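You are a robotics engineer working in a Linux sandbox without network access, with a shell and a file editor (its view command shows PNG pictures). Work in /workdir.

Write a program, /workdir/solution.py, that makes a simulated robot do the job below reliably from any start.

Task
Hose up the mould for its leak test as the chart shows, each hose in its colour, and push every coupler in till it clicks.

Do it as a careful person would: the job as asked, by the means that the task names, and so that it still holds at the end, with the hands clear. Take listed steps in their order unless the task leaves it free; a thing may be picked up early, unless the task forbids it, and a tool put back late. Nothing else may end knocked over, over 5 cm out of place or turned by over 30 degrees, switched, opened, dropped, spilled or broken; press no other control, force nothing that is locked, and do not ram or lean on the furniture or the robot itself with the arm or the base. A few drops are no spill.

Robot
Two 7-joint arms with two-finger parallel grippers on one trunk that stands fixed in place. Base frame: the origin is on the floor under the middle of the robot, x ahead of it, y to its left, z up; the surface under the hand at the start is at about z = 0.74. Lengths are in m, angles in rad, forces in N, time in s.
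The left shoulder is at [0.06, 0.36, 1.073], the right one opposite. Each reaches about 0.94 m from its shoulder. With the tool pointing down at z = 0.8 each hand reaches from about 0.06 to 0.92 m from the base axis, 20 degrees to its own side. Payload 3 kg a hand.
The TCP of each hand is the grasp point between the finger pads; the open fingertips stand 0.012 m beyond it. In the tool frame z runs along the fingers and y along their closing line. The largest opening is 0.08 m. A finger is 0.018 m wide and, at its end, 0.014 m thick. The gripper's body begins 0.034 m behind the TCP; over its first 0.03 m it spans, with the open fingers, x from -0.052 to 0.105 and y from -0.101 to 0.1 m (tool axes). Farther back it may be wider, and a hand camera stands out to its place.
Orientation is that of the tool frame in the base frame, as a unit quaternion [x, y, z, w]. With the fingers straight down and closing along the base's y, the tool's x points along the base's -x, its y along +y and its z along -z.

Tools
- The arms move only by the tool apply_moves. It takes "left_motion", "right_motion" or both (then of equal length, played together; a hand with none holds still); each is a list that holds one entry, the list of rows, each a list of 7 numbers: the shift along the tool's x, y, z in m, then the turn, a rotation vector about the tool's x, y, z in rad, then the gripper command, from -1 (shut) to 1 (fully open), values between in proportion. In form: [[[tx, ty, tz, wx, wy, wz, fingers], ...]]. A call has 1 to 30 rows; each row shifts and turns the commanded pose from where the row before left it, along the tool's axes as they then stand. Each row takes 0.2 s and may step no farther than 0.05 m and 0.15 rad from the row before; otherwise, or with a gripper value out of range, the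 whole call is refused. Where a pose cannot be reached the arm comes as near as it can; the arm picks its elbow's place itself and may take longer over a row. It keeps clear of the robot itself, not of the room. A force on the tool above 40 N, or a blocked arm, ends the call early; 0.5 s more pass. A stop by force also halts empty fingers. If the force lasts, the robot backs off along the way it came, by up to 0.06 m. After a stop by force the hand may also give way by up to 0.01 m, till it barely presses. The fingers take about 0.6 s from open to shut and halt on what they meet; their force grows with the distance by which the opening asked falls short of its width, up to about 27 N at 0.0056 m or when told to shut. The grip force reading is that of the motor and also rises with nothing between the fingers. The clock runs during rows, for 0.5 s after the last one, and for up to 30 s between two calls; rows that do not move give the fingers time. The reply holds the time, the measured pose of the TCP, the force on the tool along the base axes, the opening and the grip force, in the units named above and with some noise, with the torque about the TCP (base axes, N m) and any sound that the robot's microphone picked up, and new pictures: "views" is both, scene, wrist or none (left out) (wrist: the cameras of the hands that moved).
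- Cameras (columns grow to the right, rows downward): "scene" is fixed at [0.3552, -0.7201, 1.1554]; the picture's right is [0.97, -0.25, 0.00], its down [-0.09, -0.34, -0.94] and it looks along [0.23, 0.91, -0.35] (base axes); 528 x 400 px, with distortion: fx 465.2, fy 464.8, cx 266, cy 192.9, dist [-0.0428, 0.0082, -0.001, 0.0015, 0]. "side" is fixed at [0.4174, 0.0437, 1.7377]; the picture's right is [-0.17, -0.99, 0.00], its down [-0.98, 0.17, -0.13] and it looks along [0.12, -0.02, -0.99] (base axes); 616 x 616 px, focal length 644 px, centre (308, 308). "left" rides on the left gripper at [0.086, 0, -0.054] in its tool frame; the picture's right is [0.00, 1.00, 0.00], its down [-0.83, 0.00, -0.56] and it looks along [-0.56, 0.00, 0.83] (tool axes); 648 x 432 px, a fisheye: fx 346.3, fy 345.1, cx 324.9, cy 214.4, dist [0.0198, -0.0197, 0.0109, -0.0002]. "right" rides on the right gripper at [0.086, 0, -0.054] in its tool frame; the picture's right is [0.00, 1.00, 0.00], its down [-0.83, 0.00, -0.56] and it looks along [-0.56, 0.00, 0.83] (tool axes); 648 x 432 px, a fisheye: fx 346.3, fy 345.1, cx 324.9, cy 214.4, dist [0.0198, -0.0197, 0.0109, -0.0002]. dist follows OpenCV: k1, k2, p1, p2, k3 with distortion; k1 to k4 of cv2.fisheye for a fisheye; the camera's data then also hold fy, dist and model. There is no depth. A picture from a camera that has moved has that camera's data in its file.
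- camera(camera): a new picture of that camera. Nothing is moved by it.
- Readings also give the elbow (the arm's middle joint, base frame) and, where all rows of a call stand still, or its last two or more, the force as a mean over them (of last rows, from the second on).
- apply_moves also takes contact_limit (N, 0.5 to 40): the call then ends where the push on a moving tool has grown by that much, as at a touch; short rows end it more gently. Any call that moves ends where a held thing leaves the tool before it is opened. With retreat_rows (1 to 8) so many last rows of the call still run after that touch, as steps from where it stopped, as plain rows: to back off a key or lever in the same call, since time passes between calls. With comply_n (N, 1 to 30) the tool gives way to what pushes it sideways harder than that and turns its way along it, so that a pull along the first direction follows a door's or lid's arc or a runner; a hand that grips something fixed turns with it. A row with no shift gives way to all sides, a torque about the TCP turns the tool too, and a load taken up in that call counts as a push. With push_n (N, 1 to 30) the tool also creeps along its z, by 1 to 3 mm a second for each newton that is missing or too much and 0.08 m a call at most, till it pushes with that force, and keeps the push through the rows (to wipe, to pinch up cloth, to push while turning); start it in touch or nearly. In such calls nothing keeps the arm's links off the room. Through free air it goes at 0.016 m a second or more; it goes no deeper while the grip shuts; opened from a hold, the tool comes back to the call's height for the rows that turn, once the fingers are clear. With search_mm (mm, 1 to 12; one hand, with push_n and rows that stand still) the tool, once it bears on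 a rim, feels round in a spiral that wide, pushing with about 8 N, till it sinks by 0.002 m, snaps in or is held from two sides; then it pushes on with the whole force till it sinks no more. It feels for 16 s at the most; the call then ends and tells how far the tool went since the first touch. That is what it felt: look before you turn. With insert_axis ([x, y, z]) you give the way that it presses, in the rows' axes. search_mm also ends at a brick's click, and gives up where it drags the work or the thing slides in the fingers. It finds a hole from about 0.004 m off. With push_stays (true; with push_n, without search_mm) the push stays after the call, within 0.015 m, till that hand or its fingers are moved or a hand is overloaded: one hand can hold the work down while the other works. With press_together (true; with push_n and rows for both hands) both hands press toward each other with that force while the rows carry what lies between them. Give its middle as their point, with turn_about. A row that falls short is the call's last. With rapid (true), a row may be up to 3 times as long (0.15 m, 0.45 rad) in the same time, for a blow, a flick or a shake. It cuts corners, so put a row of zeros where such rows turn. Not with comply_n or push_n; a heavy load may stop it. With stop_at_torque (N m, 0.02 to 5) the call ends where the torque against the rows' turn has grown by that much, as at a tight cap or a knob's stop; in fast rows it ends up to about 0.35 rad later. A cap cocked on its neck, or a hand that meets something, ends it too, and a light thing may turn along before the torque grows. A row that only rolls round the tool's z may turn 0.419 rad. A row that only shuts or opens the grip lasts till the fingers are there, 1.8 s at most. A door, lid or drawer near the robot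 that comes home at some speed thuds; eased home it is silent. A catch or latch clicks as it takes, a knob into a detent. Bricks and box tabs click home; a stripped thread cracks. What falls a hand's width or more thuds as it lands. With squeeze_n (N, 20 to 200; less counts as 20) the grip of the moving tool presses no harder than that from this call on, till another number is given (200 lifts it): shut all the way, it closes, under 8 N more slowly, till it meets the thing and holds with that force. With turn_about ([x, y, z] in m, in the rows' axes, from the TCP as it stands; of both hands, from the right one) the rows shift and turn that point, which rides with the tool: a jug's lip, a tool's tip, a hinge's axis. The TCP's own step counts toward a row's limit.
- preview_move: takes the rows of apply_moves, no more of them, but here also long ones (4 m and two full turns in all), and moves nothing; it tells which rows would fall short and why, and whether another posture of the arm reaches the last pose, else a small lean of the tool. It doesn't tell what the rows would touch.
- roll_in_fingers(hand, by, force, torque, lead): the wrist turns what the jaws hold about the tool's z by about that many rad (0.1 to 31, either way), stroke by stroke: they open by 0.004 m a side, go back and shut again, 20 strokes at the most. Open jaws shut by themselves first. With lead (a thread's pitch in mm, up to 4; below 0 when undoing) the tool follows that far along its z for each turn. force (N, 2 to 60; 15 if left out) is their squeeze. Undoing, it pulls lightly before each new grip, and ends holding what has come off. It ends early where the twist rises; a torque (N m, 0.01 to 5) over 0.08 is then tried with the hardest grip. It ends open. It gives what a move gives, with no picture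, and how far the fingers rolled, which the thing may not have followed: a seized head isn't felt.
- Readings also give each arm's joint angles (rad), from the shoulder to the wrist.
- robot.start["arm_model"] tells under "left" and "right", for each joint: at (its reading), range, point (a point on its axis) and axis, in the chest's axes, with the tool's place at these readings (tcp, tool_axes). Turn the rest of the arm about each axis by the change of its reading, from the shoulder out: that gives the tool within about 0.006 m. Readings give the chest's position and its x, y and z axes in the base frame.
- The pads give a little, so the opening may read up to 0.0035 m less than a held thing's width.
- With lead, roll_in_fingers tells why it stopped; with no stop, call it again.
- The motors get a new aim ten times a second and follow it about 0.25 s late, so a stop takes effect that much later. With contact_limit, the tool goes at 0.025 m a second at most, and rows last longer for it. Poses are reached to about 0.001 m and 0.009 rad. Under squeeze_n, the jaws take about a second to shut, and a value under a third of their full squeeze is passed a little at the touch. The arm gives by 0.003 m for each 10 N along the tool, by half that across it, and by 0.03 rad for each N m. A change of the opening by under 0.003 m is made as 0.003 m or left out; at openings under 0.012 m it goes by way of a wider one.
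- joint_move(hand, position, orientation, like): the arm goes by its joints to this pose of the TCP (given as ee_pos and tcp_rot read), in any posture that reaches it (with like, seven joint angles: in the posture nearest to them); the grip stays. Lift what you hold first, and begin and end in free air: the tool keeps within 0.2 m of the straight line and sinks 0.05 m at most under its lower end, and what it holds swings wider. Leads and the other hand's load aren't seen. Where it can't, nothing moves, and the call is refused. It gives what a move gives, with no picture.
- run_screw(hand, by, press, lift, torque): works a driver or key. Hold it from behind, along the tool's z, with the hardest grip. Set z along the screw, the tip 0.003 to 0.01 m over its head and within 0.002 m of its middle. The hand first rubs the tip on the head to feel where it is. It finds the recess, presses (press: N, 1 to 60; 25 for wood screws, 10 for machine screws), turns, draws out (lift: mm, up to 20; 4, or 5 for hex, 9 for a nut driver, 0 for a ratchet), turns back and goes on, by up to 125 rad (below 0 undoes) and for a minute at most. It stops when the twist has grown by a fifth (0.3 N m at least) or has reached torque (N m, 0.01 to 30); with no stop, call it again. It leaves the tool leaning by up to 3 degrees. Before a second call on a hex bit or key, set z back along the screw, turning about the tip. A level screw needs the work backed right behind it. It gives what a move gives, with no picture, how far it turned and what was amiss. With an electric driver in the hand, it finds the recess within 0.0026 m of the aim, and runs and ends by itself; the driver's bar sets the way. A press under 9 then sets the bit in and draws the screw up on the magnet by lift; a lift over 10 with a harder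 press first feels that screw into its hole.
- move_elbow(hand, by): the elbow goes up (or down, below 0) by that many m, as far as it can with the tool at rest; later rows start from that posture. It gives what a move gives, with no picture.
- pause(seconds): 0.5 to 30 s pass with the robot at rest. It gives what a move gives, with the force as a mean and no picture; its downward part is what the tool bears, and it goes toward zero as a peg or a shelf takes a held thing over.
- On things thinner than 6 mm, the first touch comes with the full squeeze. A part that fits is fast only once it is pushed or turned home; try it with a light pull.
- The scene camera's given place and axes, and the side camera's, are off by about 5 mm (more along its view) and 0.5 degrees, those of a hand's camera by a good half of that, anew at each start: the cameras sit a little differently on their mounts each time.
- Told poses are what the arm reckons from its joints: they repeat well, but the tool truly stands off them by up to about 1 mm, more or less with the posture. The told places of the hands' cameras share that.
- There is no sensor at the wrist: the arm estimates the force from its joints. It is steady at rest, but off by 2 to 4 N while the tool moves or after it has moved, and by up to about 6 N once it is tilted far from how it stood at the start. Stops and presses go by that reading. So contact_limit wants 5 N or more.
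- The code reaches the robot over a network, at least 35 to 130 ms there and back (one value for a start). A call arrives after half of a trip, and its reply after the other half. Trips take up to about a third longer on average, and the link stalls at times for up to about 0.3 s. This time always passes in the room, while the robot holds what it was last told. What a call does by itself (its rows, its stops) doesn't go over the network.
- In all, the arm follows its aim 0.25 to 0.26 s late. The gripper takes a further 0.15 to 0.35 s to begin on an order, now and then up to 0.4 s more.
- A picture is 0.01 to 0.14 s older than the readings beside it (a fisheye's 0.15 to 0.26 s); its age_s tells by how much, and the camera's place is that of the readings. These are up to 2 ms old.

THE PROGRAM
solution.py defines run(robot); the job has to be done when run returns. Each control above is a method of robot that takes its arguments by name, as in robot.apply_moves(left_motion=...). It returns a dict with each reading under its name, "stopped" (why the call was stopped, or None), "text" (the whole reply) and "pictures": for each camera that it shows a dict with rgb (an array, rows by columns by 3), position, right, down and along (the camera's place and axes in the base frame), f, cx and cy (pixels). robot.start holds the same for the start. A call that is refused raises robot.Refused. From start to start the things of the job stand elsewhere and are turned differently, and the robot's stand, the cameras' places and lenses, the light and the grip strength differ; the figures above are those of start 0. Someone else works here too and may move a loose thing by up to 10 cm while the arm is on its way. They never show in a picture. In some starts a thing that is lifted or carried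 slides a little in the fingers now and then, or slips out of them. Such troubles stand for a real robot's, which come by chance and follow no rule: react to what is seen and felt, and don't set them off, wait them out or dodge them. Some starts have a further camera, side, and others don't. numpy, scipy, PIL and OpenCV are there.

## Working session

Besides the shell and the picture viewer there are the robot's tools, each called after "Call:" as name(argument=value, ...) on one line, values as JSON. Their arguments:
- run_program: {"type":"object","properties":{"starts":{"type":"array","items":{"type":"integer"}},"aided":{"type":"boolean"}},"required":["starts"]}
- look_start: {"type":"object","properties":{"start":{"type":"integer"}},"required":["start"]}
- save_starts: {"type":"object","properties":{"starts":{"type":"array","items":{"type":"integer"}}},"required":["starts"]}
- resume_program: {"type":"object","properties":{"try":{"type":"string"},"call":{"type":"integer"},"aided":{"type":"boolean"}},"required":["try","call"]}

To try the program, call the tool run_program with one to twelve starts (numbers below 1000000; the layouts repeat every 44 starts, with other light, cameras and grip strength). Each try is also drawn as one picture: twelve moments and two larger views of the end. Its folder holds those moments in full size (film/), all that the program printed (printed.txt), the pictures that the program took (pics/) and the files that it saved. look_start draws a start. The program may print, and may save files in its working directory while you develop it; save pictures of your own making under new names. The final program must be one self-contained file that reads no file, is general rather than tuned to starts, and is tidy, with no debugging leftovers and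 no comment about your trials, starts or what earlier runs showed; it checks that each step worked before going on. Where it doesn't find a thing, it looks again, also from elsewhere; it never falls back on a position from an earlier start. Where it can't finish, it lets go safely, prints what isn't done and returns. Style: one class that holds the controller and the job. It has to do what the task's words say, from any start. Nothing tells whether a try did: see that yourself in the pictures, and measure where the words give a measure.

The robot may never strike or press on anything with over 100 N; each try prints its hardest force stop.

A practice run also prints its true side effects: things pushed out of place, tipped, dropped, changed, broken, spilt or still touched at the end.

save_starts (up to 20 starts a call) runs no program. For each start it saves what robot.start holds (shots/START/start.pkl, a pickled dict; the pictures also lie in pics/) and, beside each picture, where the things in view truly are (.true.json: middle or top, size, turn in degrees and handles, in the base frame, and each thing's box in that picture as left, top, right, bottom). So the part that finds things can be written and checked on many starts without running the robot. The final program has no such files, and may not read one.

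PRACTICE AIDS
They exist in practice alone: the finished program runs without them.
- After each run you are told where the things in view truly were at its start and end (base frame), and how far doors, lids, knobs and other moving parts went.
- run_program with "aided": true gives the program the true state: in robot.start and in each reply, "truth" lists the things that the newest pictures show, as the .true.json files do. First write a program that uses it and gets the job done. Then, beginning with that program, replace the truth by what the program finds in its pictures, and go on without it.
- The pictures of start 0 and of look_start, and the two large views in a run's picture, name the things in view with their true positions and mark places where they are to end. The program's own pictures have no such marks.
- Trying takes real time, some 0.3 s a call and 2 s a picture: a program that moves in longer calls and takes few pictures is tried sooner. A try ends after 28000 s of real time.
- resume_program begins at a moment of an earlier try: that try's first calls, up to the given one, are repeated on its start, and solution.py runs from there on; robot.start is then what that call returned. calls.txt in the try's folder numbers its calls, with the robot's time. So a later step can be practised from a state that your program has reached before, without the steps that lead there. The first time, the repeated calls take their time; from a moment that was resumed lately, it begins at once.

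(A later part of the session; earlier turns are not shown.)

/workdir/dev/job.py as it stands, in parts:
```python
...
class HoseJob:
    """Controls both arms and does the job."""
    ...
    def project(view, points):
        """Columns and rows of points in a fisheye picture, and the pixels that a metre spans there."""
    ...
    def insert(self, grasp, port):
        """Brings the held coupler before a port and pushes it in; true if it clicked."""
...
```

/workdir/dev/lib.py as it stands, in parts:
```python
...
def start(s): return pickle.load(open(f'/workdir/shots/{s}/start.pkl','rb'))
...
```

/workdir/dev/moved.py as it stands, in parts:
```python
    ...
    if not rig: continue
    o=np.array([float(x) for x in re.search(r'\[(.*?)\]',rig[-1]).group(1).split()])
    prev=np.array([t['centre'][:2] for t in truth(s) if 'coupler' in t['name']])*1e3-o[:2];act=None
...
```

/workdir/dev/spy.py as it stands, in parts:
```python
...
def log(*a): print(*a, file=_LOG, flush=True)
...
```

```bash
cd /workdir; cat dev/spy.py | head -80; head -40 runs/031_start3304/printed.txt | cut -c1-330
```

```text
import pickle, time, traceback
np.set_printoptions(precision=1, suppress=True, linewidth=170)
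_LOG = open('log.txt', 'w'); _REC = open('views.pkl', 'wb')
def log(*a): print(*a, file=_LOG, flush=True)
def _c(c): return '%s%s(%.0f,%.0f,%.0f y%.0f p%.0f s%.2f)' % (c.colour[:3], '@' + c.port if c.port else '', *(c.middle * 1e3), np.degrees(c.yaw), np.degrees(c.pose[4]), c.score)
def _g(g): return 'cost %.2f' % g.cost + ('' if g.cost == np.inf else ' %s %s b%.0f at%s yaw%.0f tilt%.0f open%.0f slant%.0f' % (g.hand[0], _c(g.coupler), g.behind * 1e3, g.place * 1e3, np.degrees(np.arctan2(-g.tool[0, 1], g.tool[1, 1])), np.degrees(np.arccos(-g.tool[2, 2])), g.opening * 1e3, g.slant[1] * 1e3))
class _Count:
    def __init__(self, robot): self.r = robot; self.start = robot.start; self.n = 0; self.Refused = robot.Refused
    def __getattr__(self, k):
        def f(**kw): self.n += 1; return getattr(self.r, k)(**kw)
        return f
class Spy(HoseJob):
    calls = 0; tag = 'cal'; truth = None; cycle = 0
    def send(self, hand, rows, **options):
        probe = 'truth' in self.robot.start and self.tag in ('insert', 'push_home', 'take') and options.get('views', 'none') == 'none'
        if probe: options['views'] = 'both'
        r = super().send(hand, rows, **options); self.calls += 1
        self.before = r[hand + '_joint angles']
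        stop = r['stopped'] and ('TOUCH' if 'as was asked' in r['stopped'] else 'FORCE40' if 'passed its limit' in r['stopped'] else 'SANK' if 'sank' in r['stopped'] else 'STOP:' + r['stopped'][:130])
        if self.tag not in ('cal', 'survey', 'park') or stop or r.get('heard'):
            log('   ', self.calls, 't=%.0f' % r['t'], self.tag, hand[0], self.pose(hand)[0] * 1e3, 'F', self.force(hand), 'w%.1f' % (self.width(hand) * 1e3), stop or '', r.get('heard') or '', self.probe(hand, r) if probe else '')
        if False and 'snap' not in (r.get('heard') or ''): log('      ', r['stopped'], '|', r['text'][-260:].replace('\n', ' '))
        return r
    def probe(self, hand, r):
        o = np.round(self.frame[hand][0] / [.01, .05, .01]) * [.01, .05, .01]; o[0] = .64 + .05 * round((o[0] - .64) / .05); o[2] = .74
        p, tool = self.base_pose(hand); C = [t for t in r.get('truth') or [] if 'coupler' in t['name'] and np.linalg.norm(t['centre'] - p) < .03]
        if not C: return 'TRUE none'
        t = min(C, key=lambda t: np.linalg.norm(t['centre'] - p)); u = heading(np.radians(t['yaw'] + 90), np.radians(90 - t['tilt'])); u = u * np.sign(u[0])
        tip = t['centre'] + TIP * u - o; name = min(PORTS, key=lambda n: abs(PORTS[n] - tip[1]))
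        return 'TRUE tip%s yaw%.1f pit%.1f inhand%s' % ((tip - [0, PORTS[name], PORT_HEIGHT]) * 1e3, np.degrees(np.arctan2(u[1], u[0])), np.degrees(np.arcsin(u[2])), (t['centre'] - p) @ tool * 1e3)
    def view(self, hand, reply):
        v = super().view(hand, reply)
        p = {k: x for k, x in v.picture.items() if k != 'rgb'}
        pickle.dump(dict(call=self.calls, cycle=self.cycle, tag=self.tag, hand=hand, picture=p, frame=self.frame[hand], mount=self.mount[hand], reading={k: x for k, x in self.reading.items() if k.startswith(hand)}, truth=reply.get('truth')), _REC); _REC.flush()
        return v
    def park(self, hand):
        old = self.tag; self.tag = 'park'; n = self.robot.n; c = self.calls; super().park(hand); self.tag = old
        if self.robot.n - n > self.calls - c: log('JOINT', hand, np.round(self.before, 2).tolist(), '->', np.round(self.reading[hand + '_joint angles'], 2).tolist(), self.reading['stopped'], self.pose(hand)[0] * 1e3)
        self.calls = self.robot.n
    def fit_rig(self, hand, views):
        n = super().fit_rig(hand, views); log('RIG', hand, len(views), n, self.frame[hand][0] * 1e3, self.mount[hand] * 1e3); return n
    def survey(self, askew=0):
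        self.cycle += 1; self.tag = 'survey'; S = super().survey(askew); done = set(); out = []
        for c in sorted(S, key=lambda c: c.middle[1]):
            if id(c) in done: continue
            done |= {id(c), id(c.mate)}
            if c.port and c.mate and c.mate.port: out.append('%s=%s[%.0f %.0f s%.2f %.2f m%.2f]' % (c.port, c.mate.port, c.middle[0] * 1e3, c.mate.middle[0] * 1e3, c.score, c.mate.score, 0))
            else: out.append(_c(c) + ('~' + _c(c.mate) + 'm%.2f' % 0 if c.mate else '~NONE'))
        log('SURVEY', self.cycle, 'call', self.calls, 't=%.0f' % self.reading['t'], len(S), ' | '.join(out)); return S
    def plan_grasp(self, *a, **k):
        g = super().plan_grasp(*a, **k); log('  plan', _g(g), _c(a[1]) if g.cost == np.inf else ''); return g
    def plan_lift(self, *a, **k):
        g = super().plan_lift(*a, **k)
        if g: log('  lift', _g(g), 'burden %.2f goal %.0f' % (g.burden, g.goal * 1e3))
        return g
    def still_there(self, view, grasp):
        ok = super().still_there(view, grasp)
        if grasp.behind < .018:
            c = grasp.coupler; f = self.fit_coupler([view], c.pose, c.colour, (0.003, 0.002, 0.0, 0.05, 0.0)); log('  there', ok, (f.middle - c.middle) @ turn(c.yaw * Z) * 1e3, '%.2f' % f.score)
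        return ok
def _wrap(name, loud):
    def f(self, *a, **k):
        old = self.tag; self.tag = name
        if loud: log('ACT', self.cycle, name, _g(a[0]), a[1] * 1e3 if name == 'drag' else a[1] if len(a) > 1 else '')
        r = getattr(HoseJob, name)(self, *a, **k); self.tag = old
        if r is False: log('  FAILED', name)
        return r
    setattr(Spy, name, f)
for _n in ('plug', 'lay_out', 'drag', 'press'): _wrap(_n, True)
for _n in ('take', 'swing', 'put_down', 'insert', 'push_home', 'let_go'): _wrap(_n, False)
def run(robot):
    job = Spy(_Count(robot))
    try: job.run(); left = job.undone
    except Exception: log('CRASH', traceback.format_exc()); raise
    log('END', 't=%.0f' % job.reading['t'], 'cycles', job.cycle, [h.first for h in left], ' '.join('%s%s:%d' % (k[0][0], k[1], n) for k, n in job.tries.items() if n > (k[0] in ('first', 'second'))))
```

```bash
cd /workdir; head -40 runs/031_start3304/log.txt | cut -c1-330; grep -l FORCE40 runs/0[23]*/log.txt; grep -B4 -A2 FORCE40 runs/02[4-9]*/log.txt runs/030*/log.txt | cut -c1-200
```

```text
RIG left 2 17 [739.3 101.6 740. ] [ 1.   1.4  1.8 -1.8 -0.2 -1.1]
RIG left 7 55 [738.8 100.8 737.7] [ 0.8  0.1  3.2  0.1 -3.1  0.2]
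RIG right 2 16 [739.5  98.2 739.8] [ 2.1  2.7  2.4 -2.6 -0.1 -1.6]
RIG right 7 51 [738.1  99.8 741.3] [ 2.6  2.2  0.9 -7.2  3.3 -6. ]
SURVEY 1 call 29 t=59 10 bla(-89,-246,8 y16 p0 s0.86)~bla(-100,-206,8 y16 p0 s0.87)m0.00 | red(-111,-84,9 y-19 p-4 s0.90)~red(-102,-59,10 y-24 p-7 s0.89)m0.00 | blu(-37,4,8 y28 p0 s0.77)~blu(-59,44,8 y30 p0 s0.83)m0.00 | blu(-84,106,8 y-8 p0 s0.83)~blu(-78,147,8 y-9 p-0 s0.83)m0.00 | red(-69,239,8 y16 p0 s0.85)~red(-81,280,8 y16
  plan cost 0.00 l red(-69,239,8 y16 p0 s0.85) b9 at[-77.8 236.9  16.5] yaw16 tilt20 open30 slant0 
  plan cost 0.00 l red(-69,239,8 y16 p0 s0.85) b32 at[-102.7  229.    15.5] yaw18 tilt20 open30 slant0 
  plan cost 0.00 l red(-81,280,8 y16 p0 s0.85) b9 at[-89.7 277.1  16.5] yaw16 tilt20 open30 slant0 
  plan cost 0.00 l red(-81,280,8 y16 p0 s0.85) b32 at[-111.8  270.7   15.5] yaw16 tilt20 open30 slant0 
  lift cost 0.00 l red(-69,239,8 y16 p0 s0.85) b9 at[-77.8 236.9  16.5] yaw16 tilt20 open30 slant0 burden 0.00 goal 250
ACT 1 lay_out cost 0.00 l red(-69,239,8 y16 p0 s0.85) b9 at[-77.8 236.9  16.5] yaw16 tilt20 open30 slant0 0.25
    30 t=66 take l [-102.1  229.1   87.4] F [ 1.7  1.7 -1.5] w29.8   
  there True [ 1.7 -0.   0. ] 0.59
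    31 t=70 take l [-77.8 237.   16.9] F [ 1.  -0.5  0.1] w29.8 FORCE40  
    32 t=72 take l [-77.8 237.1  17. ] F [ 1.4 -0.2 -0.5] w15.0   
    33 t=78 swing l [-58.  250.9 229.4] F [ 2.2  2.4 -0.6] w15.0   
    34 t=81 swing l [-75.1 251.   75.1] F [1.5 0.6 0.1] w15.0   
    35 t=82 put_down l [-98.9 249.5  74.6] F [1.2 0.7 0.6] w15.0   
    36 t=85 put_down l [-98.9 249.4  17.6] F [1.4 0.5 0.8] w15.0   
    37 t=86 let_go l [-99.1 249.1  16.9] F [ 1.1  0.4 -0.5] w25.9   
    38 t=87 let_go l [-123.1  248.9   82. ] F [ 0.5  0.6 -1. ] w25.9   
SURVEY 2 call 49 t=109 10 bla(-89,-246,8 y16 p0 s0.85)~bla(-100,-206,8 y16 p0 s0.85)m0.00 | red(-111,-84,10 y-19 p-4 s0.90)~red(-103,-59,10 y-24 p-7 s0.87)m0.00 | blu(-36,4,9 y28 p0 s0.78)~blu(-59,43,8 y30 p0 s0.84)m0.00 | blu(-84,106,8 y-8 p0 s0.83)~blu(-78,147,8 y-9 p0 s0.84)m0.00 | red(-89,249,8 y-2 p0 s0.88)~red(-86,311,8 y7
  plan cost 0.17 l blu(-36,4,9 y28 p0 s0.78) b12 at[-47.1  -1.3  16.5] yaw20 tilt20 open30 slant0 
  plan cost 0.00 l blu(-36,4,9 y28 p0 s0.78) b32 at[-64.6 -10.8  15.5] yaw28 tilt20 open30 slant0 
  plan cost 0.00 l blu(-59,43,8 y30 p0 s0.84) b9 at[-67.1  38.9  16.5] yaw30 tilt20 open30 slant0 
  plan cost 0.00 l blu(-59,43,8 y30 p0 s0.84) b32 at[-89.3  26.6  15.5] yaw27 tilt20 open30 slant0 
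  lift cost 2.82 l blu(-59,43,8 y30 p0 s0.84) b9 at[-67.1  38.9  16.5] yaw30 tilt20 open30 slant0 burden 1.21 goal 65
  plan cost 2.12 r red(-111,-84,10 y-19 p-4 s0.90) b9 at[-121.6  -86.7   17.2] yaw-19 tilt16 open21 slant0 
  plan cost 0.44 r red(-111,-84,10 y-19 p-4 s0.90) b131 at[-235.4  -46.    15.5] yaw-2 tilt20 open30 slant0 
  plan cost 2.81 l red(-103,-59,10 y-24 p-7 s0.87) b6 at[-104.9  -52.    17.4] yaw-32 tilt19 open21 slant0 
  plan cost 0.24 l red(-103,-59,10 y-24 p-7 s0.87) b50 at[-148.9  -34.4   20.7] yaw-27 tilt20 open25 slant0 
  lift cost 1.92 l red(-103,-59,10 y-24 p-7 s0.87) b50 at[-148.9  -34.4   20.7] yaw-27 tilt20 open25 slant0 burden 0.24 goal -91
ACT 2 lay_out cost 1.92 l red(-103,-59,10 y-24 p-7 s0.87) b50 at[-148.9  -34.4   20.7] yaw-27 tilt20 open25 slant0 -0.09143219391258216
    50 t=117 take l [-173.2  -23.    90.9] F [ 0.5  0.4 -0.9] w25.0   
    51 t=121 take l [-149.4  -33.7   21.7] F [ 1.4  0.3 -0.4] w25.0   
    52 t=122 take l [-149.4  -33.7   21.7] F [ 1.4  0.2 -0.4] w5.8   
    53 t=129 swing l [ -65.5 -151.   261.7] F [ 1.5  1.4 -1.2] w5.8   
    54 t=132 swing l [-116.6 -151.    75.4] F [ 0.6  0.  -1.2] w5.8   
    55 t=133 put_down l [-140. -151.   75.] F [ 1.5  2.  -1.3] w5.8   
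    56 t=137 put_down l [-140.7  -90.6   17.1] F [ 2.  -0.5  0. ] w5.8   
runs/028_start2219/log.txt
runs/031_start3304/log.txt
runs/028_start2219/log.txt-  lift cost 1.00 l blu(-75,95,8 y-44 p-0 s0.82) b77 at[-127.   150.2   15.5] yaw-52 tilt20 open30 slant0 burden 0.00 goal 175
runs/028_start2219/log.txt-ACT 9 lay_out cost 1.00 l blu(-75,95,8 y-44 p-0 s0.82) b77 at[-127.   150.2   15.5] yaw-52 tilt20 open30 slant0 0.175
runs/028_start2219/log.txt-    199 t=487 take l [-142.2  172.3   85.5] F [-1.   0.6  1.1] w30.0   
runs/028_start2219/log.txt-    200 t=492 take l [-127.2  150.1   15.5] F [-0.1 -0.1  2.5] w30.0   
runs/028_start2219/log.txt:    201 t=493 take l [-127.1  150.6   15.5] F [-0.4  1.7  2.5] w7.0 FORCE40  
runs/028_start2219/log.txt-    202 t=499 swing l [-102.6  114.1  216.3] F [ 0.6  0.3 -0.2] w0.0   
runs/028_start2219/log.txt-    203 t=502 swing l [-142.5  114.6   74.2] F [0.7 0.1 1.2] w0.0   
```

```bash
cd /workdir; cat src/30_camera.py src/40_rig.py; grep -h "^RIG .* 7 " runs/02[4-9]*/log.txt runs/03*/log.txt | sed 's/\[/ /; s/\]/ /' | awk '{print $2,$7}' | python3 -c "
import sys,numpy as np
d=[l.split() for l in sys.stdin]
for h in ('left','right'):
    z=np.array([float(b) for a,b in d if a==h]); print(h,len(z),z.mean(),z.std(),np.sort(z)[:6],np.sort(z)[-6:])"
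```

```text
    # ------------------------------------------------------------------ cameras

    def look(self, hand, eye, target, yaw=0.0, roll=0.0):
        """Takes a picture with the hand's camera at the eye point, dipped toward the target."""
        sight = np.subtract(target, eye)
        dip = np.arctan2(-sight[2], sight @ heading(yaw))
        tool = tool_axes(yaw, CAMERA_DIP - dip, roll)
        reply = self.free_move(hand, [(eye - tool @ CAMERA_IN_TOOL, tool)], rest=2, views="wrist")
        return self.view(hand, reply)

    def view(self, hand, reply):
        """The hand's picture in a reply, with its colour maps."""
        picture = reply["pictures"][hand]
        told = np.array([picture["right"], picture["down"], picture["along"]], float).T
        smooth = cv2.GaussianBlur(picture["rgb"].astype(np.float32), (0, 0), 0.6)
        logs = np.log(smooth + 8.0)
        warm, cold = logs[..., 0] - logs[..., 1], logs[..., 2] - logs[..., 1]
        view = SimpleNamespace(
            hand=hand, picture=picture, smooth=smooth, opening=self.width(hand),
            warm=warm - np.median(warm), cold=cold - np.median(cold),
            told=(np.array(picture["position"], float), Rotation.from_matrix(told).as_matrix()))
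        return self.place_view(view, self.mount[hand], self.frame[hand])

    @staticmethod
    def place_view(view, mount, frame):
        """Sets the camera's pose in the rig frame from its told pose and its error on the mount."""
        (place, axes), (origin, rig) = view.told, frame
        view.eye = (place + axes @ mount[:3] - origin) @ rig
        view.axes = rig.T @ axes @ turn(mount[3:])
        return view

    @staticmethod
    def project(view, points):
        """Columns and rows of points in a fisheye picture, and the pixels that a metre spans there."""
        lens = view.picture
        local = (points - view.eye) @ view.axes
        across = np.hypot(local[..., 0], local[..., 1]) + 1e-12
        angle = np.minimum(np.arctan2(across, local[..., 2]), 1.4)
        k1, k2, k3, k4 = lens["dist"]
        square = angle * angle
        gain = angle * (1 + square * (k1 + square * (k2 + square * (k3 + square * k4)))) / across
        return (lens["cx"] + lens["f"] * gain * local[..., 0], lens["cy"] + lens["fy"] * gain * local[..., 1],
                lens["f"] / np.hypot(across, local[..., 2]))

    @staticmethod
    def pixels(image, columns, rows, outside=0.0):
        """Values of an image at pixel places of any shape."""
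        count, pad = columns.size, -columns.size % 512
        places = [np.pad(v.ravel().astype(np.float32), (0, pad)).reshape(-1, 512) for v in (columns, rows)]
        values = cv2.remap(image, *places, cv2.INTER_LINEAR, borderValue=(outside,) * 4)
        return values.reshape(count + pad, -1)[:count].reshape(columns.shape + image.shape[2:])

    def sample(self, view, image, points):
        """Values of one of a view's images where it shows these points."""
        return self.pixels(image, *self.project(view, points)[:2])

    # ------------------------------------------------------------------ finding the rig

    def rough_rig(self, views):
        """The rig's frame from the manifold's coloured labels and the brass rings, within a centimetre."""
        cell = 0.002
        ahead, aside = np.meshgrid(np.arange(0.45, 1.0, cell), np.arange(-0.55, 0.55, cell), indexing="ij")
        grid = np.stack([ahead, aside, 0 * ahead], -1)
        around = heading(np.pi / 2, np.arange(8) * np.pi / 4)
        rings = blue = red = 0.0
        for view in views:
            ring, outer = (np.array([self.sample(view, -view.cold, grid + PORT_HEIGHT * Z + radius * way)
                                     for way in around]) for radius in (0.0068, 0.014))
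            middle = self.sample(view, -view.cold, grid + PORT_HEIGHT * Z)
            rise = np.sort(ring, 0)[:5].mean(0) - np.maximum(middle, np.sort(outer, 0)[4:].mean(0))
            rings = np.maximum(rings, np.clip(rise / 0.15, 0, 1))
            labels = grid + LABEL_HEIGHT * Z
            blue = np.maximum(blue, np.clip(self.sample(view, view.cold - view.warm, labels) / 0.5, 0, 1))
            red = np.maximum(red, np.clip(self.sample(view, view.warm, labels) / 0.4 - 0.5, 0, 1))
        rings = cv2.GaussianBlur(cv2.dilate(rings, np.ones((7, 7), np.uint8)), (0, 0), 1.5)
        labels = cv2.blur(blue - red, (13, 13))
        marks = [(rings, 1.0, offset) for offset in PORTS.values()]
        marks += [(labels, 3.0 if name.startswith("IN") else -3.0, offset)
                  for name, offset in PORTS.items() if name.startswith(("IN", "OUT"))]
        best = None
        for yaw in np.radians(np.arange(-30.0, 30.5)):
            score = sum(weight * cv2.warpAffine(
                image, np.float32([[1, 0, -offset * np.cos(yaw) / cell], [0, 1, offset * np.sin(yaw) / cell]]),
                image.shape[::-1]) for image, weight, offset in marks)
            peak = np.unravel_index(score.argmax(), score.shape)
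            if best is None or score[peak] > best[0]:
                best = score[peak], grid[peak] + TABLE_LEVEL * Z, turn(yaw * Z)
        return best[1:]

    def spot_port(self, view, name, reach):
        """Pixel of a port's middle if its ring shows within reach of where it should be, else None."""
        cell, half = 0.0004, 28
        middle = np.array([0.0, PORTS[name], PORT_HEIGHT])
        if unit(middle - view.eye)[0] < 0.45:
            return None
        steps = np.arange(-half - int(reach / cell), half + int(reach / cell) + 1) * cell
        patch = middle + steps[None, :, None] * Y + steps[:, None, None] * Z
        columns, rows, _ = self.project(view, patch)
        if np.isnan(self.pixels(view.cold, columns, rows, np.nan)).any():
            return None
        radius = np.hypot(*np.mgrid[-half:half + 1, -half:half + 1]) * cell
        ring = cv2.GaussianBlur(((radius > 0.005) & (radius < 0.009)).astype(np.float32), (0, 0), 1.5)
        bore = cv2.GaussianBlur((radius > 0.0045).astype(np.float32), (0, 0), 1.5)
        ring_match = cv2.matchTemplate(self.pixels(-view.cold, columns, rows), ring, cv2.TM_CCOEFF_NORMED)
        bore_match = cv2.matchTemplate(self.pixels(view.smooth[..., 0], columns, rows), bore, cv2.TM_CCOEFF_NORMED)
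        score = ring_match + bore_match
        row, column = np.unravel_index(score.argmax(), score.shape)
        if min(row, column) == 0 or max(row, column) == len(score) - 1:
            return None
        if ring_match[row, column] < 0.6 or bore_match[row, column] < 0.5:
            return None
        found = patch[row + half, column + half].copy()
        for axis, (low, top, high) in ((1, score[row, column - 1:column + 2]), (2, score[row - 1:row + 2, column])):
            found[axis] += cell * 0.5 * (low - high) / (low - 2 * top + high)
        return np.array(self.project(view, found)[:2])

    def fit_rig(self, hand, views):
        """Fits the rig's frame and the camera's error on its mount to the ports; tells how many fit."""
        def frame_of(values):
            return values[:3], turn(values[3:6])

        def misses(values):
            found = []
            for view, ports, seen in sightings:
                self.place_view(view, values[6:], frame_of(values))
                found.append(np.stack(self.project(view, ports)[:2], -1) - seen)
            return np.concatenate(found)

        def residuals(values):
            level = [(values[2] - TABLE_LEVEL) / 0.003, values[3] / 0.002, values[4] / 0.0002]
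            return np.r_[misses(values).ravel(), level, values[6:9] / 0.006, values[9:] / 0.008]

        origin, axes = self.frame[hand]
        values = np.r_[origin, Rotation.from_matrix(axes).as_rotvec(), self.mount[hand]]
        for reach in (0.016, 0.005):
            sightings = []
            for view in views:
                self.place_view(view, values[6:], frame_of(values))
                seen = {name: self.spot_port(view, name, reach) for name in PORTS}
                names = [name for name in PORTS if seen[name] is not None]
                if names:
                    sightings.append((view, np.array([[0.0, PORTS[name], PORT_HEIGHT] for name in names]),
                                      np.array([seen[name] for name in names])))
            if not sightings:
                return 0
            values = least_squares(residuals, values, loss="soft_l1", x_scale=0.001).x
        self.frame[hand], self.mount[hand] = frame_of(values), values[6:]
        return int((np.linalg.norm(misses(values), axis=1) < 1.5).sum())

    def find_rig(self):
        """Finds the rig with both hands' cameras and calibrates each of them on its ports."""
        for back, height, aside in ((0.40, 0.26, 0.2), (0.46, 0.32, 0.25), (0.34, 0.24, 0.3)):
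            views = []
            for hand, side in HANDS.items():
                self.frame[hand], self.mount[hand] = (TABLE_LEVEL * Z, np.eye(3)), np.zeros(6)
                eye = np.array([back, side * aside, height])
                views.append(self.look(hand, eye, [back + 0.3, eye[1], PORT_HEIGHT]))
            self.frame = dict.fromkeys(HANDS, self.rough_rig(views))
            self.park("right")
            if all(self.calibrate(hand) for hand in HANDS):
                return True
        return False

    def calibrate(self, hand):
        """Looks at the ports from several sides; true if the fit explains enough of them."""
        origin, axes = self.frame[hand]
        middle = HANDS[hand] * 0.12 - 0.5 * (origin @ axes)[1]
        views, fitting = [], 0
        for back, aside, height, yaw, roll, aim in (
                (0.19, 0.0, 0.22, 0.0, 0.0, 0.04), (0.16, 0.1, 0.19, -0.55, 0.0, 0.04),
                (0.17, 0.0, 0.20, 0.0, -0.4, 0.04), (0.17, 0.0, 0.14, 0.0, 0.0, 0.04),
                (0.17, 0.0, 0.20, 0.0, 0.4, 0.04), (0.16, -0.1, 0.19, 0.55, 0.0, 0.04),
                (0.15, 0.0, 0.19, 0.0, 0.0, -0.02)):
            eye = np.array([-back, middle + aside, height])
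            views.append(self.look(hand, eye, [0.0, middle, aim], yaw, roll))
            if len(views) in (2, 7):
                fitting = self.fit_rig(hand, views)
                if fitting < 2 * len(views):
                    break
        self.park(hand)
        return fitting >= 14

left 65 739.3369230769231 0.5298967187522323 [737.7 737.8 738.1 738.3 738.4 738.7] [740.  740.  740.1 740.2 740.2 740.3]
right 65 741.3523076923078 0.4378646409416746 [740.4 740.5 740.6 740.7 740.7 740.7] [742.  742.  742.  742.1 742.2 742.3]
```

```bash
cd /workdir; ls shots | sort -n | tr '\n' ' '; ls shots/0 shots/0/pics; ls tmp | tr '\n' ' '
```

```text
0 1 2 3 4 5 6 7 8 9 10 11 12 13 14 15 16 17 18 19 20 21 22 23 24 25 26 27 28 29 30 31 32 33 34 35 36 37 38 39 40 41 42 43 shots/0:
pics
start.pkl

shots/0/pics:
000_left.json
000_left.png
000_left.true.json
000_right.json
000_right.png
000_right.true.json
000_scene.json
000_scene.png
000_scene.true.json
000_side.json
000_side.png
000_side.true.json
a.png a1.png all.txt b.png final_026.py m_scene_0.png m_scene_12.png m_scene_24.png m_scene_36.png m_side_0.png m_side_12.png m_side_24.png m_side_36.png scenes sol_020.py src_020 src_026 src_028 
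```

View /workdir/runs/031_start3342/film.png

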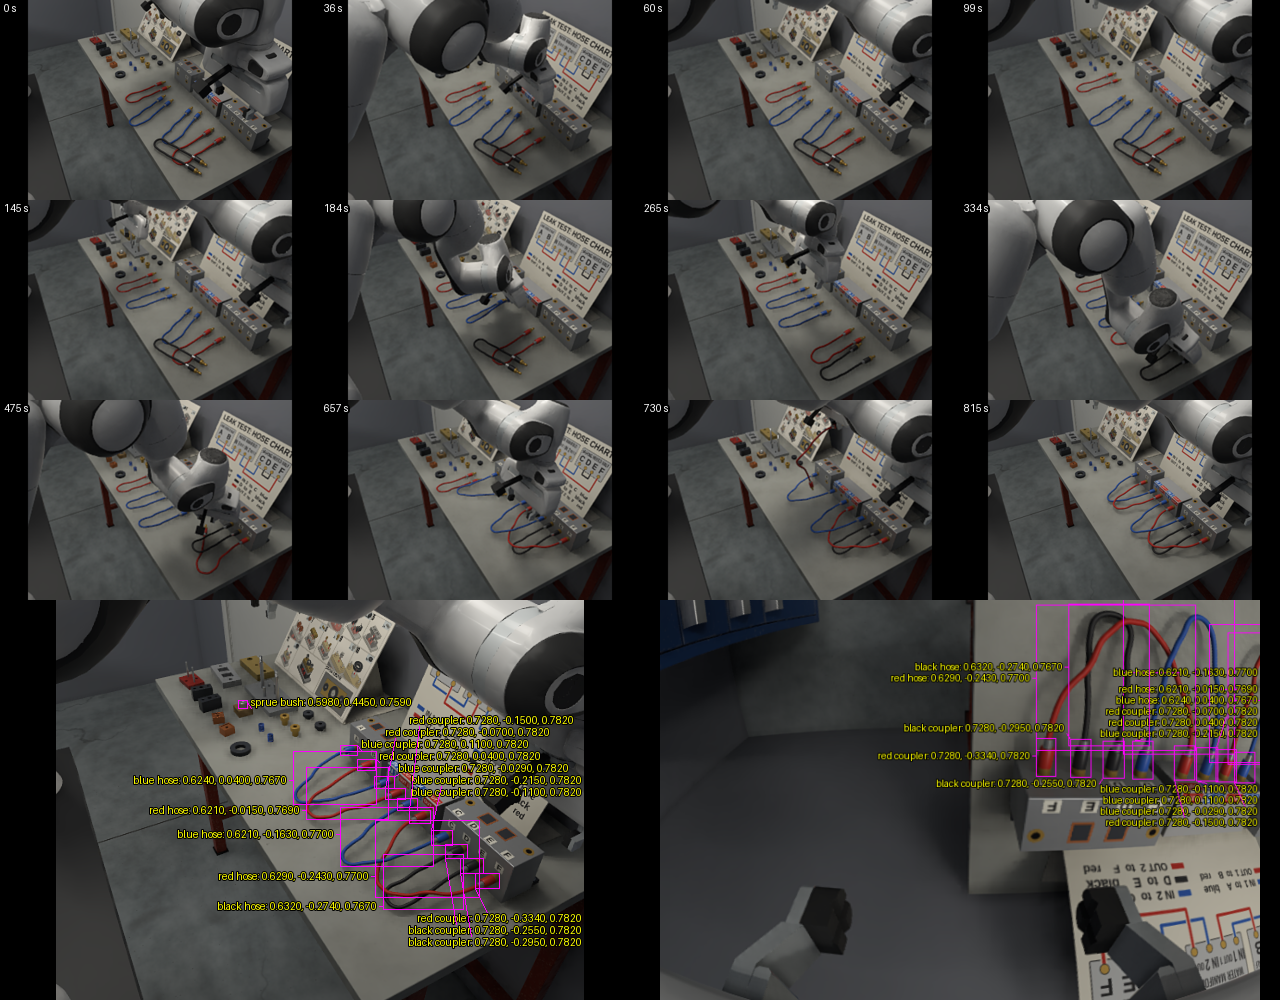

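```bash
cd /workdir; ls runs/031_start3342/pics | head -8; cat > dev/chart.py <<'E'
import sys,glob,pickle,re,numpy as np,cv2
sys.path.insert(0,'/workdir/dev')
from job import *
best={}
for d in sorted(glob.glob('/workdir/runs/*_start*')):
    m=re.search(r'start(\d+)$',d)
    if m and len(glob.glob(d+'/pics/*_right.png'))>3: best[int(m.group(1))%44]=d
print(sorted(set(range(44))-set(best)))
d=best[42]; print(sorted(glob.glob(d+'/pics/*'))[:8])
pickle.dump(best,open('/workdir/tmp/best.pkl','wb'))
P=sorted(glob.glob(d+'/pics/*.png'))[:12]
ims=[cv2.resize(cv2.imread(p),(432,288)) for p in P]
cv2.imwrite('/workdir/tmp/a.png',np.vstack([np.hstack(ims[i:i+3]) for i in range(0,12,3)]))
print([p.split('/')[-1] for p in P])
E
python3 dev/chart.py
```

```text
000_left.json
000_left.png
000_right.json
000_right.png
000_scene.json
000_scene.png
000_side.json
000_side.png
[]
['/workdir/runs/031_start3386/pics/000_left.json', '/workdir/runs/031_start3386/pics/000_left.png', '/workdir/runs/031_start3386/pics/000_right.json', '/workdir/runs/031_start3386/pics/000_right.png', '/workdir/runs/031_start3386/pics/000_scene.json', '/workdir/runs/031_start3386/pics/000_scene.png', '/workdir/runs/031_start3386/pics/000_side.json', '/workdir/runs/031_start3386/pics/000_side.png']
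['000_left.png', '000_right.png', '000_scene.png', '000_side.png', '001_left.png', '002_right.png', '005_left.png', '006_left.png', '007_left.png', '009_left.png', '010_left.png', '011_left.png']
```

View /workdir/tmp/a.png

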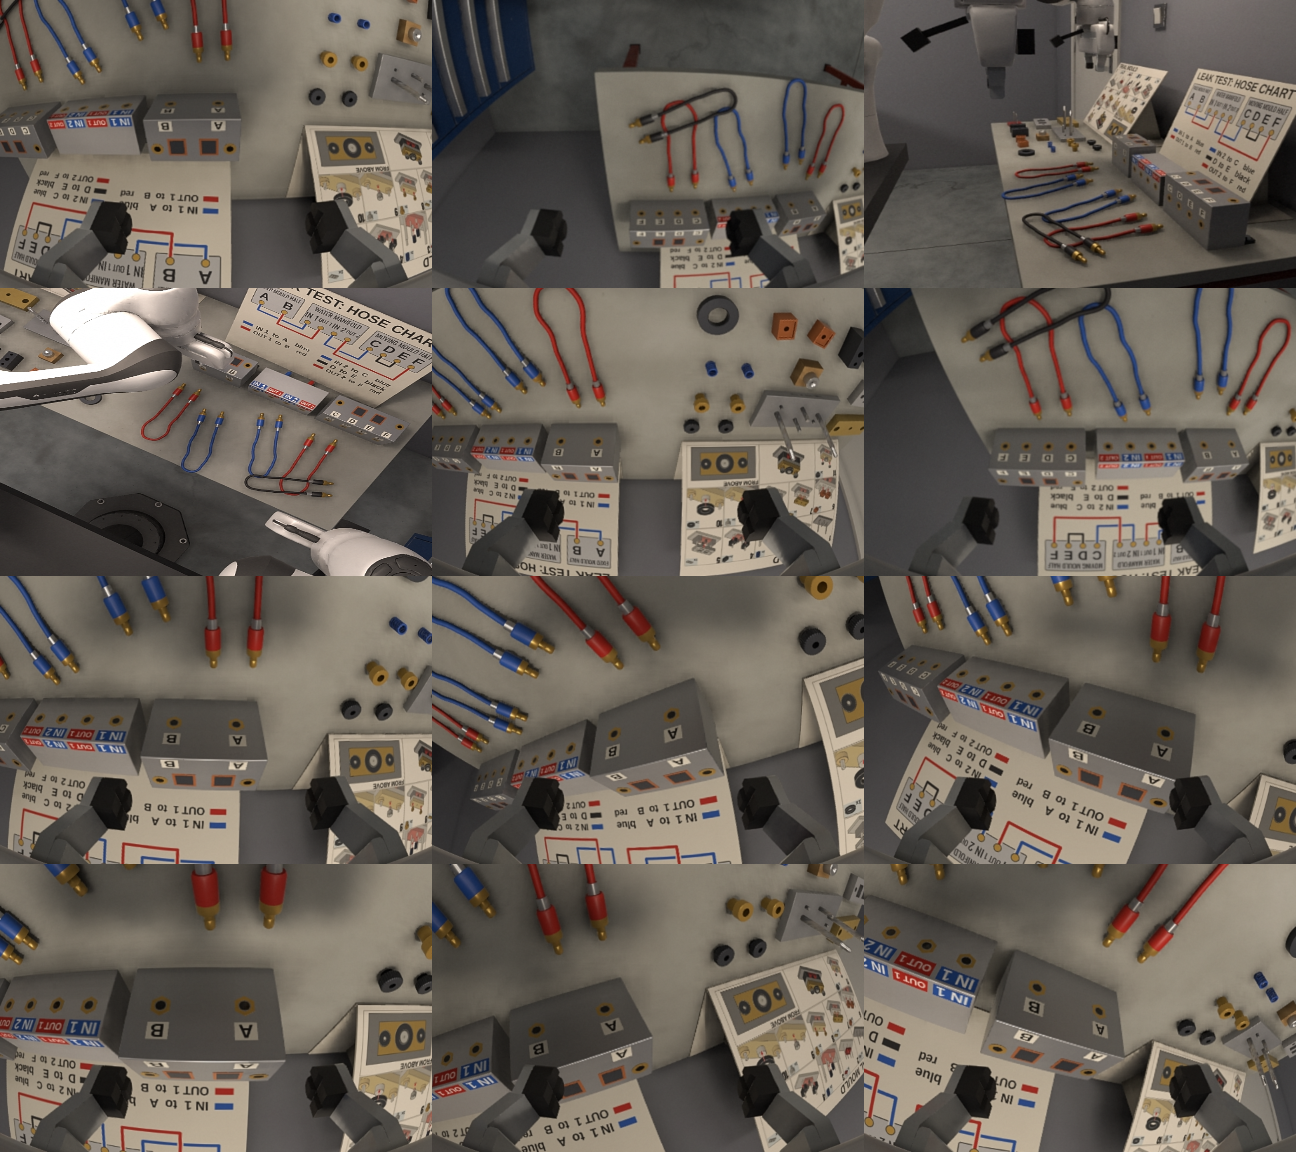

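```bash
cd /workdir; cat > dev/chart.py <<'E'
import sys,glob,pickle,re,json,numpy as np,cv2
sys.path.insert(0,'/workdir/dev')
from job import *
best=pickle.load(open('/workdir/tmp/best.pkl','rb'))
tiles=[]
for lay in range(44):
    d=best[lay]; P=[]
    for f in sorted(glob.glob(d+'/pics/*.json'))[:40]:
        if 'left' in f or 'right' in f:
            P.append((f,json.load(open(f))))
    # rig origin from the log
    try:
        L=[l for l in open(d+'/log.txt') if l.startswith('RIG')]
        o=np.array(re.search(r'\[(.*?)\]',L[-1]).group(1).split(),float)/1e3
    except Exception:
        o=None
    if o is None:
        for dd in sorted(glob.glob('/workdir/runs/*_start*')):
            if int(dd.split('start')[-1])%44==lay and glob.glob(dd+'/log.txt'):
                L=[l for l in open(dd+'/log.txt') if l.startswith('RIG')]
                if L: o=np.array(re.search(r'\[(.*?)\]',L[-1]).group(1).split(),float)/1e3
    if o is None:
        print('no origin',lay); tiles.append(np.zeros((120,320,3),np.uint8)); continue
    u,v=np.meshgrid(np.linspace(.2,-.2,320),np.linspace(.17,.02,120))
    pts=o+np.stack([.085+v*.45,u,v*.9+.03],-1)
    acc=[]
    for f,j in P[:4]:
        j=dict(j); j.setdefault('f',j.get('fx'))
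        view=SimpleNamespace(picture=j,eye=np.array(j['position']),axes=np.array([j['right'],j['down'],j['along']]).T)
        c,r,s=HoseJob.project(view,pts); im=cv2.imread(f[:-5]+'.png')
        t=cv2.remap(im,c.astype('f'),r.astype('f'),cv2.INTER_CUBIC); acc.append(((t.mean(2)>110).mean()+.0*s.mean(),t))
    t=max(acc,key=lambda a:a[0])[1].copy(); cv2.putText(t,str(lay),(2,12),0,.45,(0,160,0),2); tiles.append(t)
cv2.imwrite('/workdir/tmp/a.png',np.vstack([np.hstack(tiles[i:i+4]) for i in range(0,44,4)]))
E
python3 dev/chart.py
```

```text
(no output)
```

View /workdir/tmp/a.png

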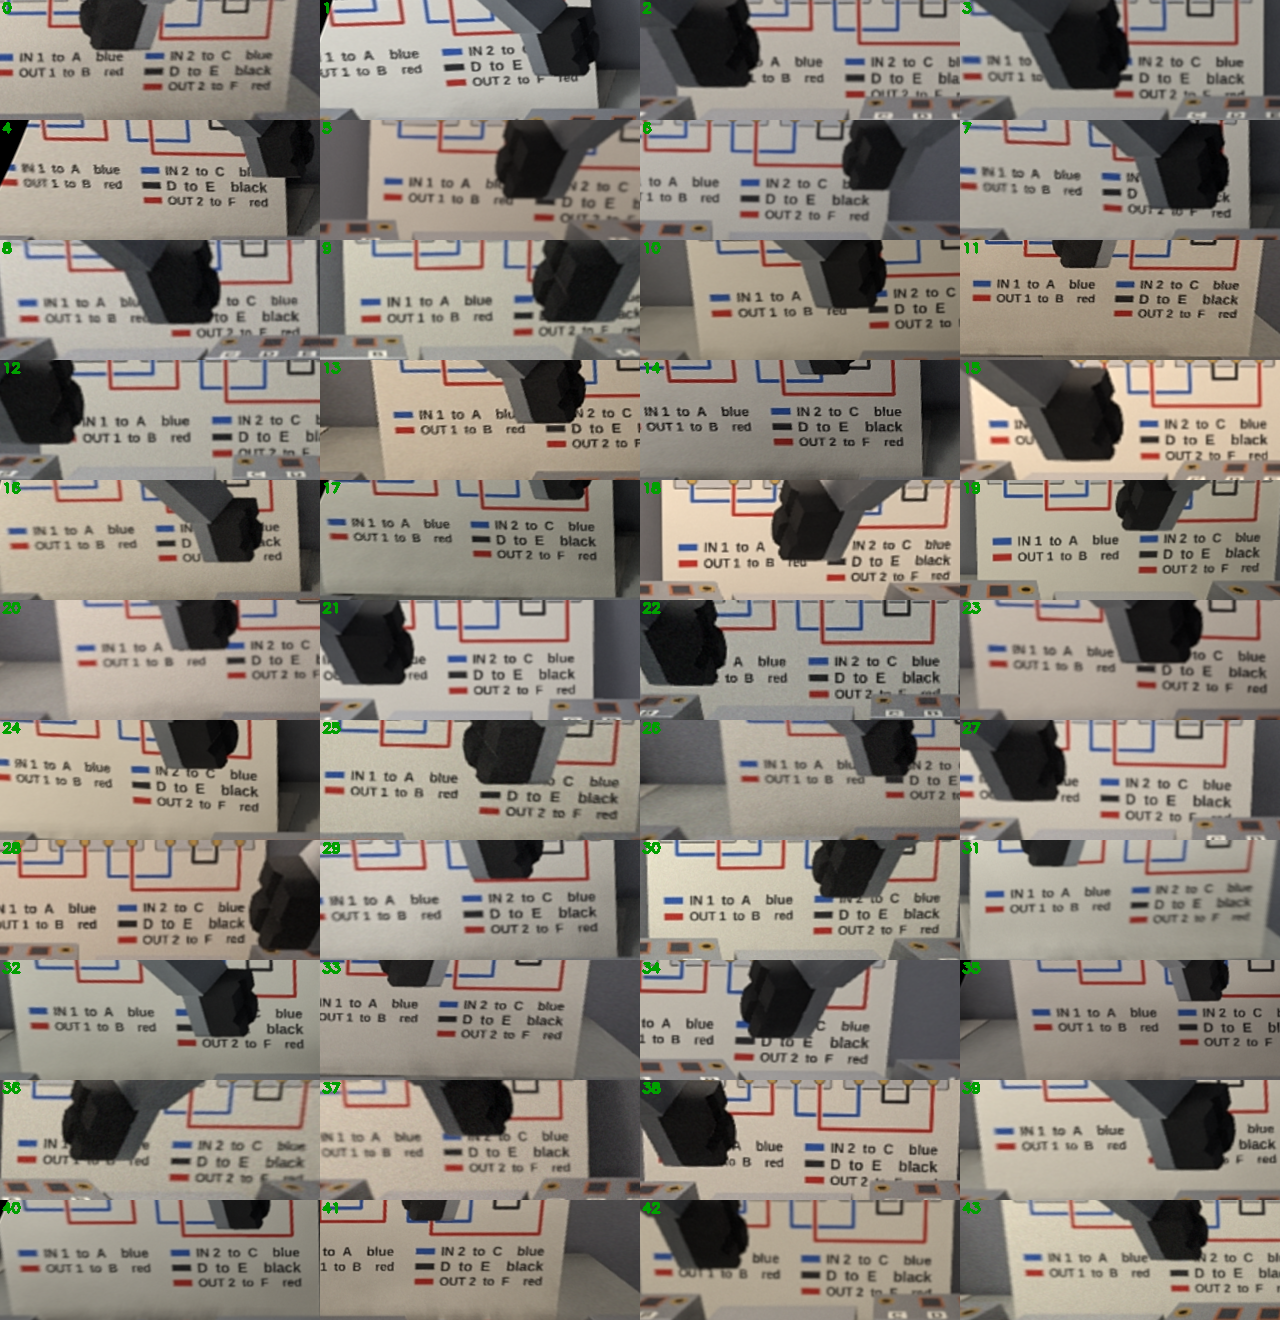

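```bash
cd /workdir; cat src/50_see.py
```

```text
    # ------------------------------------------------------------------ seeing hoses and couplers

    @staticmethod
    def add_shares(view):
        """Adds each pixel's share of each colour, its depth inside that colour and whether it is seen."""
        bright = cv2.morphologyEx(view.smooth.max(-1), cv2.MORPH_OPEN, np.ones((5, 5), np.uint8))
        around = cv2.blur(cv2.medianBlur(np.uint8(view.smooth.mean(-1)), 91), (15, 15)) + 1.0
        red = ramp(view.warm + 0.4 * view.cold, 0.2, 0.65)
        blue = ramp(view.cold - view.warm, 0.25, 0.7)
        brass = ramp(-view.cold - 0.35 * np.maximum(view.warm, 0), 0.12, 0.4)
        black = ramp(bright / around - view.cold, 0.62, 0.34) * np.clip(1 - 2 * (red + blue + brass), 0, 1)
        rows, columns = np.indices(bright.shape)
        seen = (rows < 304) | (np.abs(columns - view.picture["cx"]) < 1600 * view.opening - 25)
        seen &= rows < 400
        view.seen = np.float32(seen * ramp(np.abs(columns - view.picture["cx"]), 350, 150))
        shares = np.float32(np.dstack([red, blue, black, brass]))
        view.shares = shares * view.seen[..., None]
        view.depths = np.dstack([cv2.distanceTransform(inside, cv2.DIST_L2, 5)
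                                 - cv2.distanceTransform(1 - inside, cv2.DIST_L2, 5) - inside + 0.5
                                 for inside in np.uint8(shares.transpose(2, 0, 1) > 0.5)]).astype(np.float32)
        return view

    @staticmethod
    def nearest(views, y):
        """The views taken nearest to a place along the rig."""
        return sorted(views, key=lambda view: abs(view.eye[1] - y))[:5]

    def likeness(self, views, poses, colour):
        """How well couplers of a colour at poses of (x, y, z, yaw, pitch) fit the pictures, up to 1."""
        along, out, angle, coloured, brassy = COUPLER_SPOTS.T
        middles, axes = poses[:, None, :3], heading(poses[:, None, 3], poses[:, None, 4])
        channel, wanted = COLOURS.index(colour), np.maximum(coloured, 0) + np.maximum(brassy, 0)
        total, count = 0.0, 0.3 * wanted.sum()
        for view in views:
            side = unit(np.cross(axes, view.eye - middles))
            spots = (middles + along[:, None] * axes + (out * np.sin(angle))[:, None] * side
                     + (out * np.cos(angle))[:, None] * np.cross(side, axes))
            columns, rows, _ = self.project(view, spots)
            outside = ~within_blocks(spots)
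            shares = self.pixels(view.shares, columns, rows) * outside[..., None]
            covered = np.delete(shares[..., :3], channel, -1).max(-1)
            total = total + shares[..., channel] @ coloured + shares[..., 3] @ brassy + 0.3 * covered @ wanted
            count = count + (self.pixels(view.seen, columns, rows) * outside) @ wanted
        return total / count

    def fit_coupler(self, views, pose, colour, spread=(0.003, 0.003, 0.003, 0.12, 0.12)):
        """The coupler that fits the pictures best near a pose, with the colour that it shows there."""
        random, spread, views = np.random.default_rng(0), np.array(spread), self.nearest(views, pose[1])
        for _ in range(9):
            tried = pose + random.normal(size=(120, 5)) * spread
            lowest = SLEEVE_RADIUS + 0.005 * np.abs(tried[:, 4])
            tried[:, 2] = np.maximum(tried[:, 2], lowest)
            score = self.likeness(views, tried, colour)
            score -= 0.1 * np.abs(tried[:, 4]) + 6 * np.minimum(tried[:, 2] - lowest, 0.003)
            best = tried[np.argsort(-score)[:14]]
            pose, spread = best.mean(0), 0.35 * spread + 0.75 * best.std(0)
        score, colour = max((self.likeness(views, pose[None], key)[0], key) for key in COLOURS)
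        if pose[2] < SLEEVE_RADIUS + 0.003:
            # Flat on the table a coupler can only dip, and light from above makes its tip seem higher.
            pose[4] = min(1.3 * (pose[4] - 0.01), 0.0)
        return SimpleNamespace(colour=colour, pose=pose, middle=pose[:3], yaw=pose[3], axis=heading(*pose[3:]),
                               score=score, port=None, mate=None, course=None)

    def loose_couplers(self, views):
        """The couplers that lie on the table or on each other, found by their brass."""
        left = max(view.eye[1] for view in views) + 0.06
        grid = np.mgrid[-0.32:0.07:0.003, -0.35:left:0.003, 0.008:0.033:0.008].reshape(3, -1).T
        grid = grid[~within_blocks(grid, 0.002) & (grid[:, 0] + grid[:, 1] < 0.41)]
        brass, seen = 0.0, 0.5
        for view in views:
            columns, rows, _ = self.project(view, grid)
            brass = brass + self.pixels(view.shares[..., 3].copy(), columns, rows)
            seen = seen + self.pixels(view.seen, columns, rows)
        share = brass / seen - 4 * (grid[:, 2] - SLEEVE_RADIUS)
        seeds = []
        for spot in grid[share > 0.45][np.argsort(-share[share > 0.45])]:
            if all(np.linalg.norm((spot - seed) * [1, 1, 0.6]) > 0.005 for seed in seeds):
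                seeds.append(spot)
        yaws = np.linspace(-np.pi, np.pi, 28, endpoint=False)
        poses = np.array([[*(seed - along * heading(yaw)), yaw, 0.0]
                          for seed in seeds[:250] for yaw in yaws for along in (0.008, 0.021)]).reshape(-1, 5)
        if len(poses) == 0:
            return []
        fits = []
        for colour in COLOURS:
            score = self.likeness(views, poses, colour)
            while score.max() > 0.3:
                pose = poses[score.argmax()]
                fits.append(self.fit_coupler(views, pose, colour))
                for taken in (pose, fits[-1].pose):
                    score[np.linalg.norm(poses[:, :2] - taken[:2], axis=1) < 0.011] = 0.0
        return fits

    def port_coupler(self, views, name):
        """The coupler that best fits what shows in line with a port."""
        poses = np.array([[x, PORTS[name], PORT_HEIGHT, 0.0, 0.0] for x in np.arange(-0.026, -0.008, 0.001)])
        scores = {colour: self.likeness(views, poses, colour) for colour in COLOURS}
        colour = max(COLOURS, key=lambda key: scores[key].max())
        coupler = self.fit_coupler(views, poses[scores[colour].argmax()], colour, (0.001, 0.0, 0.0, 0.0, 0.0))
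        coupler.port = name
        return coupler

    def find_couplers(self, views):
        """All that looks like a coupler in the pictures, the likeliest first."""
        fits = self.loose_couplers(views) + [self.port_coupler(views, name) for name in PORTS]
        couplers = []
        for fit in sorted(fits, key=lambda fit: -fit.score - 0.2 * bool(fit.port)):
            collar = fit.middle + 0.008 * fit.axis
            if fit.score > (0.3 if fit.port else 0.42) and not within_blocks(fit.middle) and all(
                    np.linalg.norm(((other.middle + along * other.axis) - collar) * [1, 1, 0.5]) > 0.011
                    for other in couplers for along in (-0.006, 0.008)):
                couplers.append(fit)
        return couplers

    def hose_likeness(self, views, points, colour):
        """How well the middle of a hose of a colour at these points fits the pictures, up to 1."""
        channel, total, count = COLOURS.index(colour), 0.0, 0.3
        for view in views:
            columns, rows, scale = self.project(view, points)
            depths, seen = self.pixels(view.depths, columns, rows), self.pixels(view.seen, columns, rows)
            fit = np.clip(depths[:, channel] / (scale * HOSE_RADIUS), -1.5, 0.9)
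            total = total + seen * np.where(depths.max(1) > 0, np.maximum(fit, 0.1), fit)
            count = count + seen
        return total / count

    def trace(self, views, coupler, others):
        """Follows the hose from a coupler; gives its likeliest course and the best one to each other.

        The course is None where no hose leaves the coupler.
        """
        step = TRACE_STEP
        bends = np.array([(yaw, pitch) for yaw in (0, -0.1, 0.1, -0.24, 0.24, -0.45, 0.45)
                          for pitch in (0, -0.14, 0.14)])
        courses = (coupler.middle + REAR * coupler.axis)[None, None]
        ways, scores = np.array([[coupler.yaw + np.pi, -coupler.pose[4]]]), np.zeros(1)
        arrivals, likeliest = {}, None
        for count in range(1, int(1.1 * HOSE_LENGTH / step)):
            parents = np.repeat(np.arange(len(ways)), len(bends))
            bend = np.tile(bends, (len(ways), 1))
            ways = ways[parents] + bend
            points = courses[parents, -1] + step * heading(*ways.T)
            ways[points[:, 2] < HOSE_RADIUS, 1] = 0.0
            points[:, 2] = np.maximum(points[:, 2], HOSE_RADIUS)
            scores = (scores[parents] + self.hose_likeness(views, points, coupler.colour)
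                      - bend ** 2 @ [2.0, 4.0] - 0.4 * ways[:, 1] ** 2 - 1.5 * points[:, 2])
            order = np.argsort(-scores)
            cells = np.floor(np.c_[points / [0.003, 0.003, 0.004], ways / [0.25, 0.3]]) @ 101.0 ** np.arange(5)
            kept = order[np.sort(np.unique(cells[order], return_index=True)[1])[:260]]
            courses = np.concatenate([courses[parents[kept]], points[kept, None]], 1)
            ways, scores = ways[kept], scores[kept]
            if count == 12 and scores[0] < -0.4 * count and not coupler.port:
                return None, {}
            if count * step <= HOSE_LENGTH:
                likeliest = courses[0]
            for index, other in enumerate(others):
                miss = np.linalg.norm(courses[:, -1] - other.middle - REAR * other.axis, axis=1)
                merit = (scores / count - 12 * miss - 4 * abs(count * step - HOSE_LENGTH)
                         - 0.5 * (1 - heading(*ways.T) @ other.axis))
                if merit.max() > arrivals.get(index, (0.0,))[0]:
                    arrivals[index] = merit.max(), courses[merit.argmax()]
        return likeliest, arrivals

    def read_scene(self, views):
        """The couplers in the pictures, each with the course of its hose and, if found, its mate."""
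        views = [self.add_shares(view) for view in views]
        couplers, links = self.find_couplers(views), []
        missing = Counter(hose.colour for hose in 2 * CHART)
        for coupler in couplers:
            if missing[coupler.colour] > 0:
                others = [other for other in couplers if other is not coupler and other.colour == coupler.colour]
                coupler.course, arrivals = self.trace(self.nearest(views, coupler.middle[1]), coupler, others)
                missing[coupler.colour] -= coupler.course is not None
                links += [(merit, coupler, others[index], course) for index, (merit, course) in arrivals.items()]
        for _, coupler, other, course in sorted(links, key=lambda link: -link[0]):
            if coupler.mate is None and other.mate is None and other.course is not None:
                coupler.mate, coupler.course = other, course
                other.mate, other.course = coupler, course[::-1]
        return [coupler for coupler in couplers if coupler.course is not None]

    def survey(self, askew=0):
        """Looks over the whole table with both hands; each value of askew gives other viewpoints."""
        first = -0.26 + 0.04 * np.sin(2.0 * askew)
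        views, places = [], [(first + 0.08 * index, (index + askew) % 2) for index in range(8 if askew < 2 else 9)]
        for hand, side in HANDS.items():
            self.opening[hand] = 0.08
            for y, far in places[::-int(side)]:
                if self.hand_for(y) == hand:
                    eye, dip = ((-0.25, y, 0.29), 1.19) if far else ((-0.16, y, 0.22), 1.17)
                    views.append(self.look(hand, np.array(eye), eye + heading(0.0, -dip)))
            self.park(hand)
        return self.read_scene(views)
```

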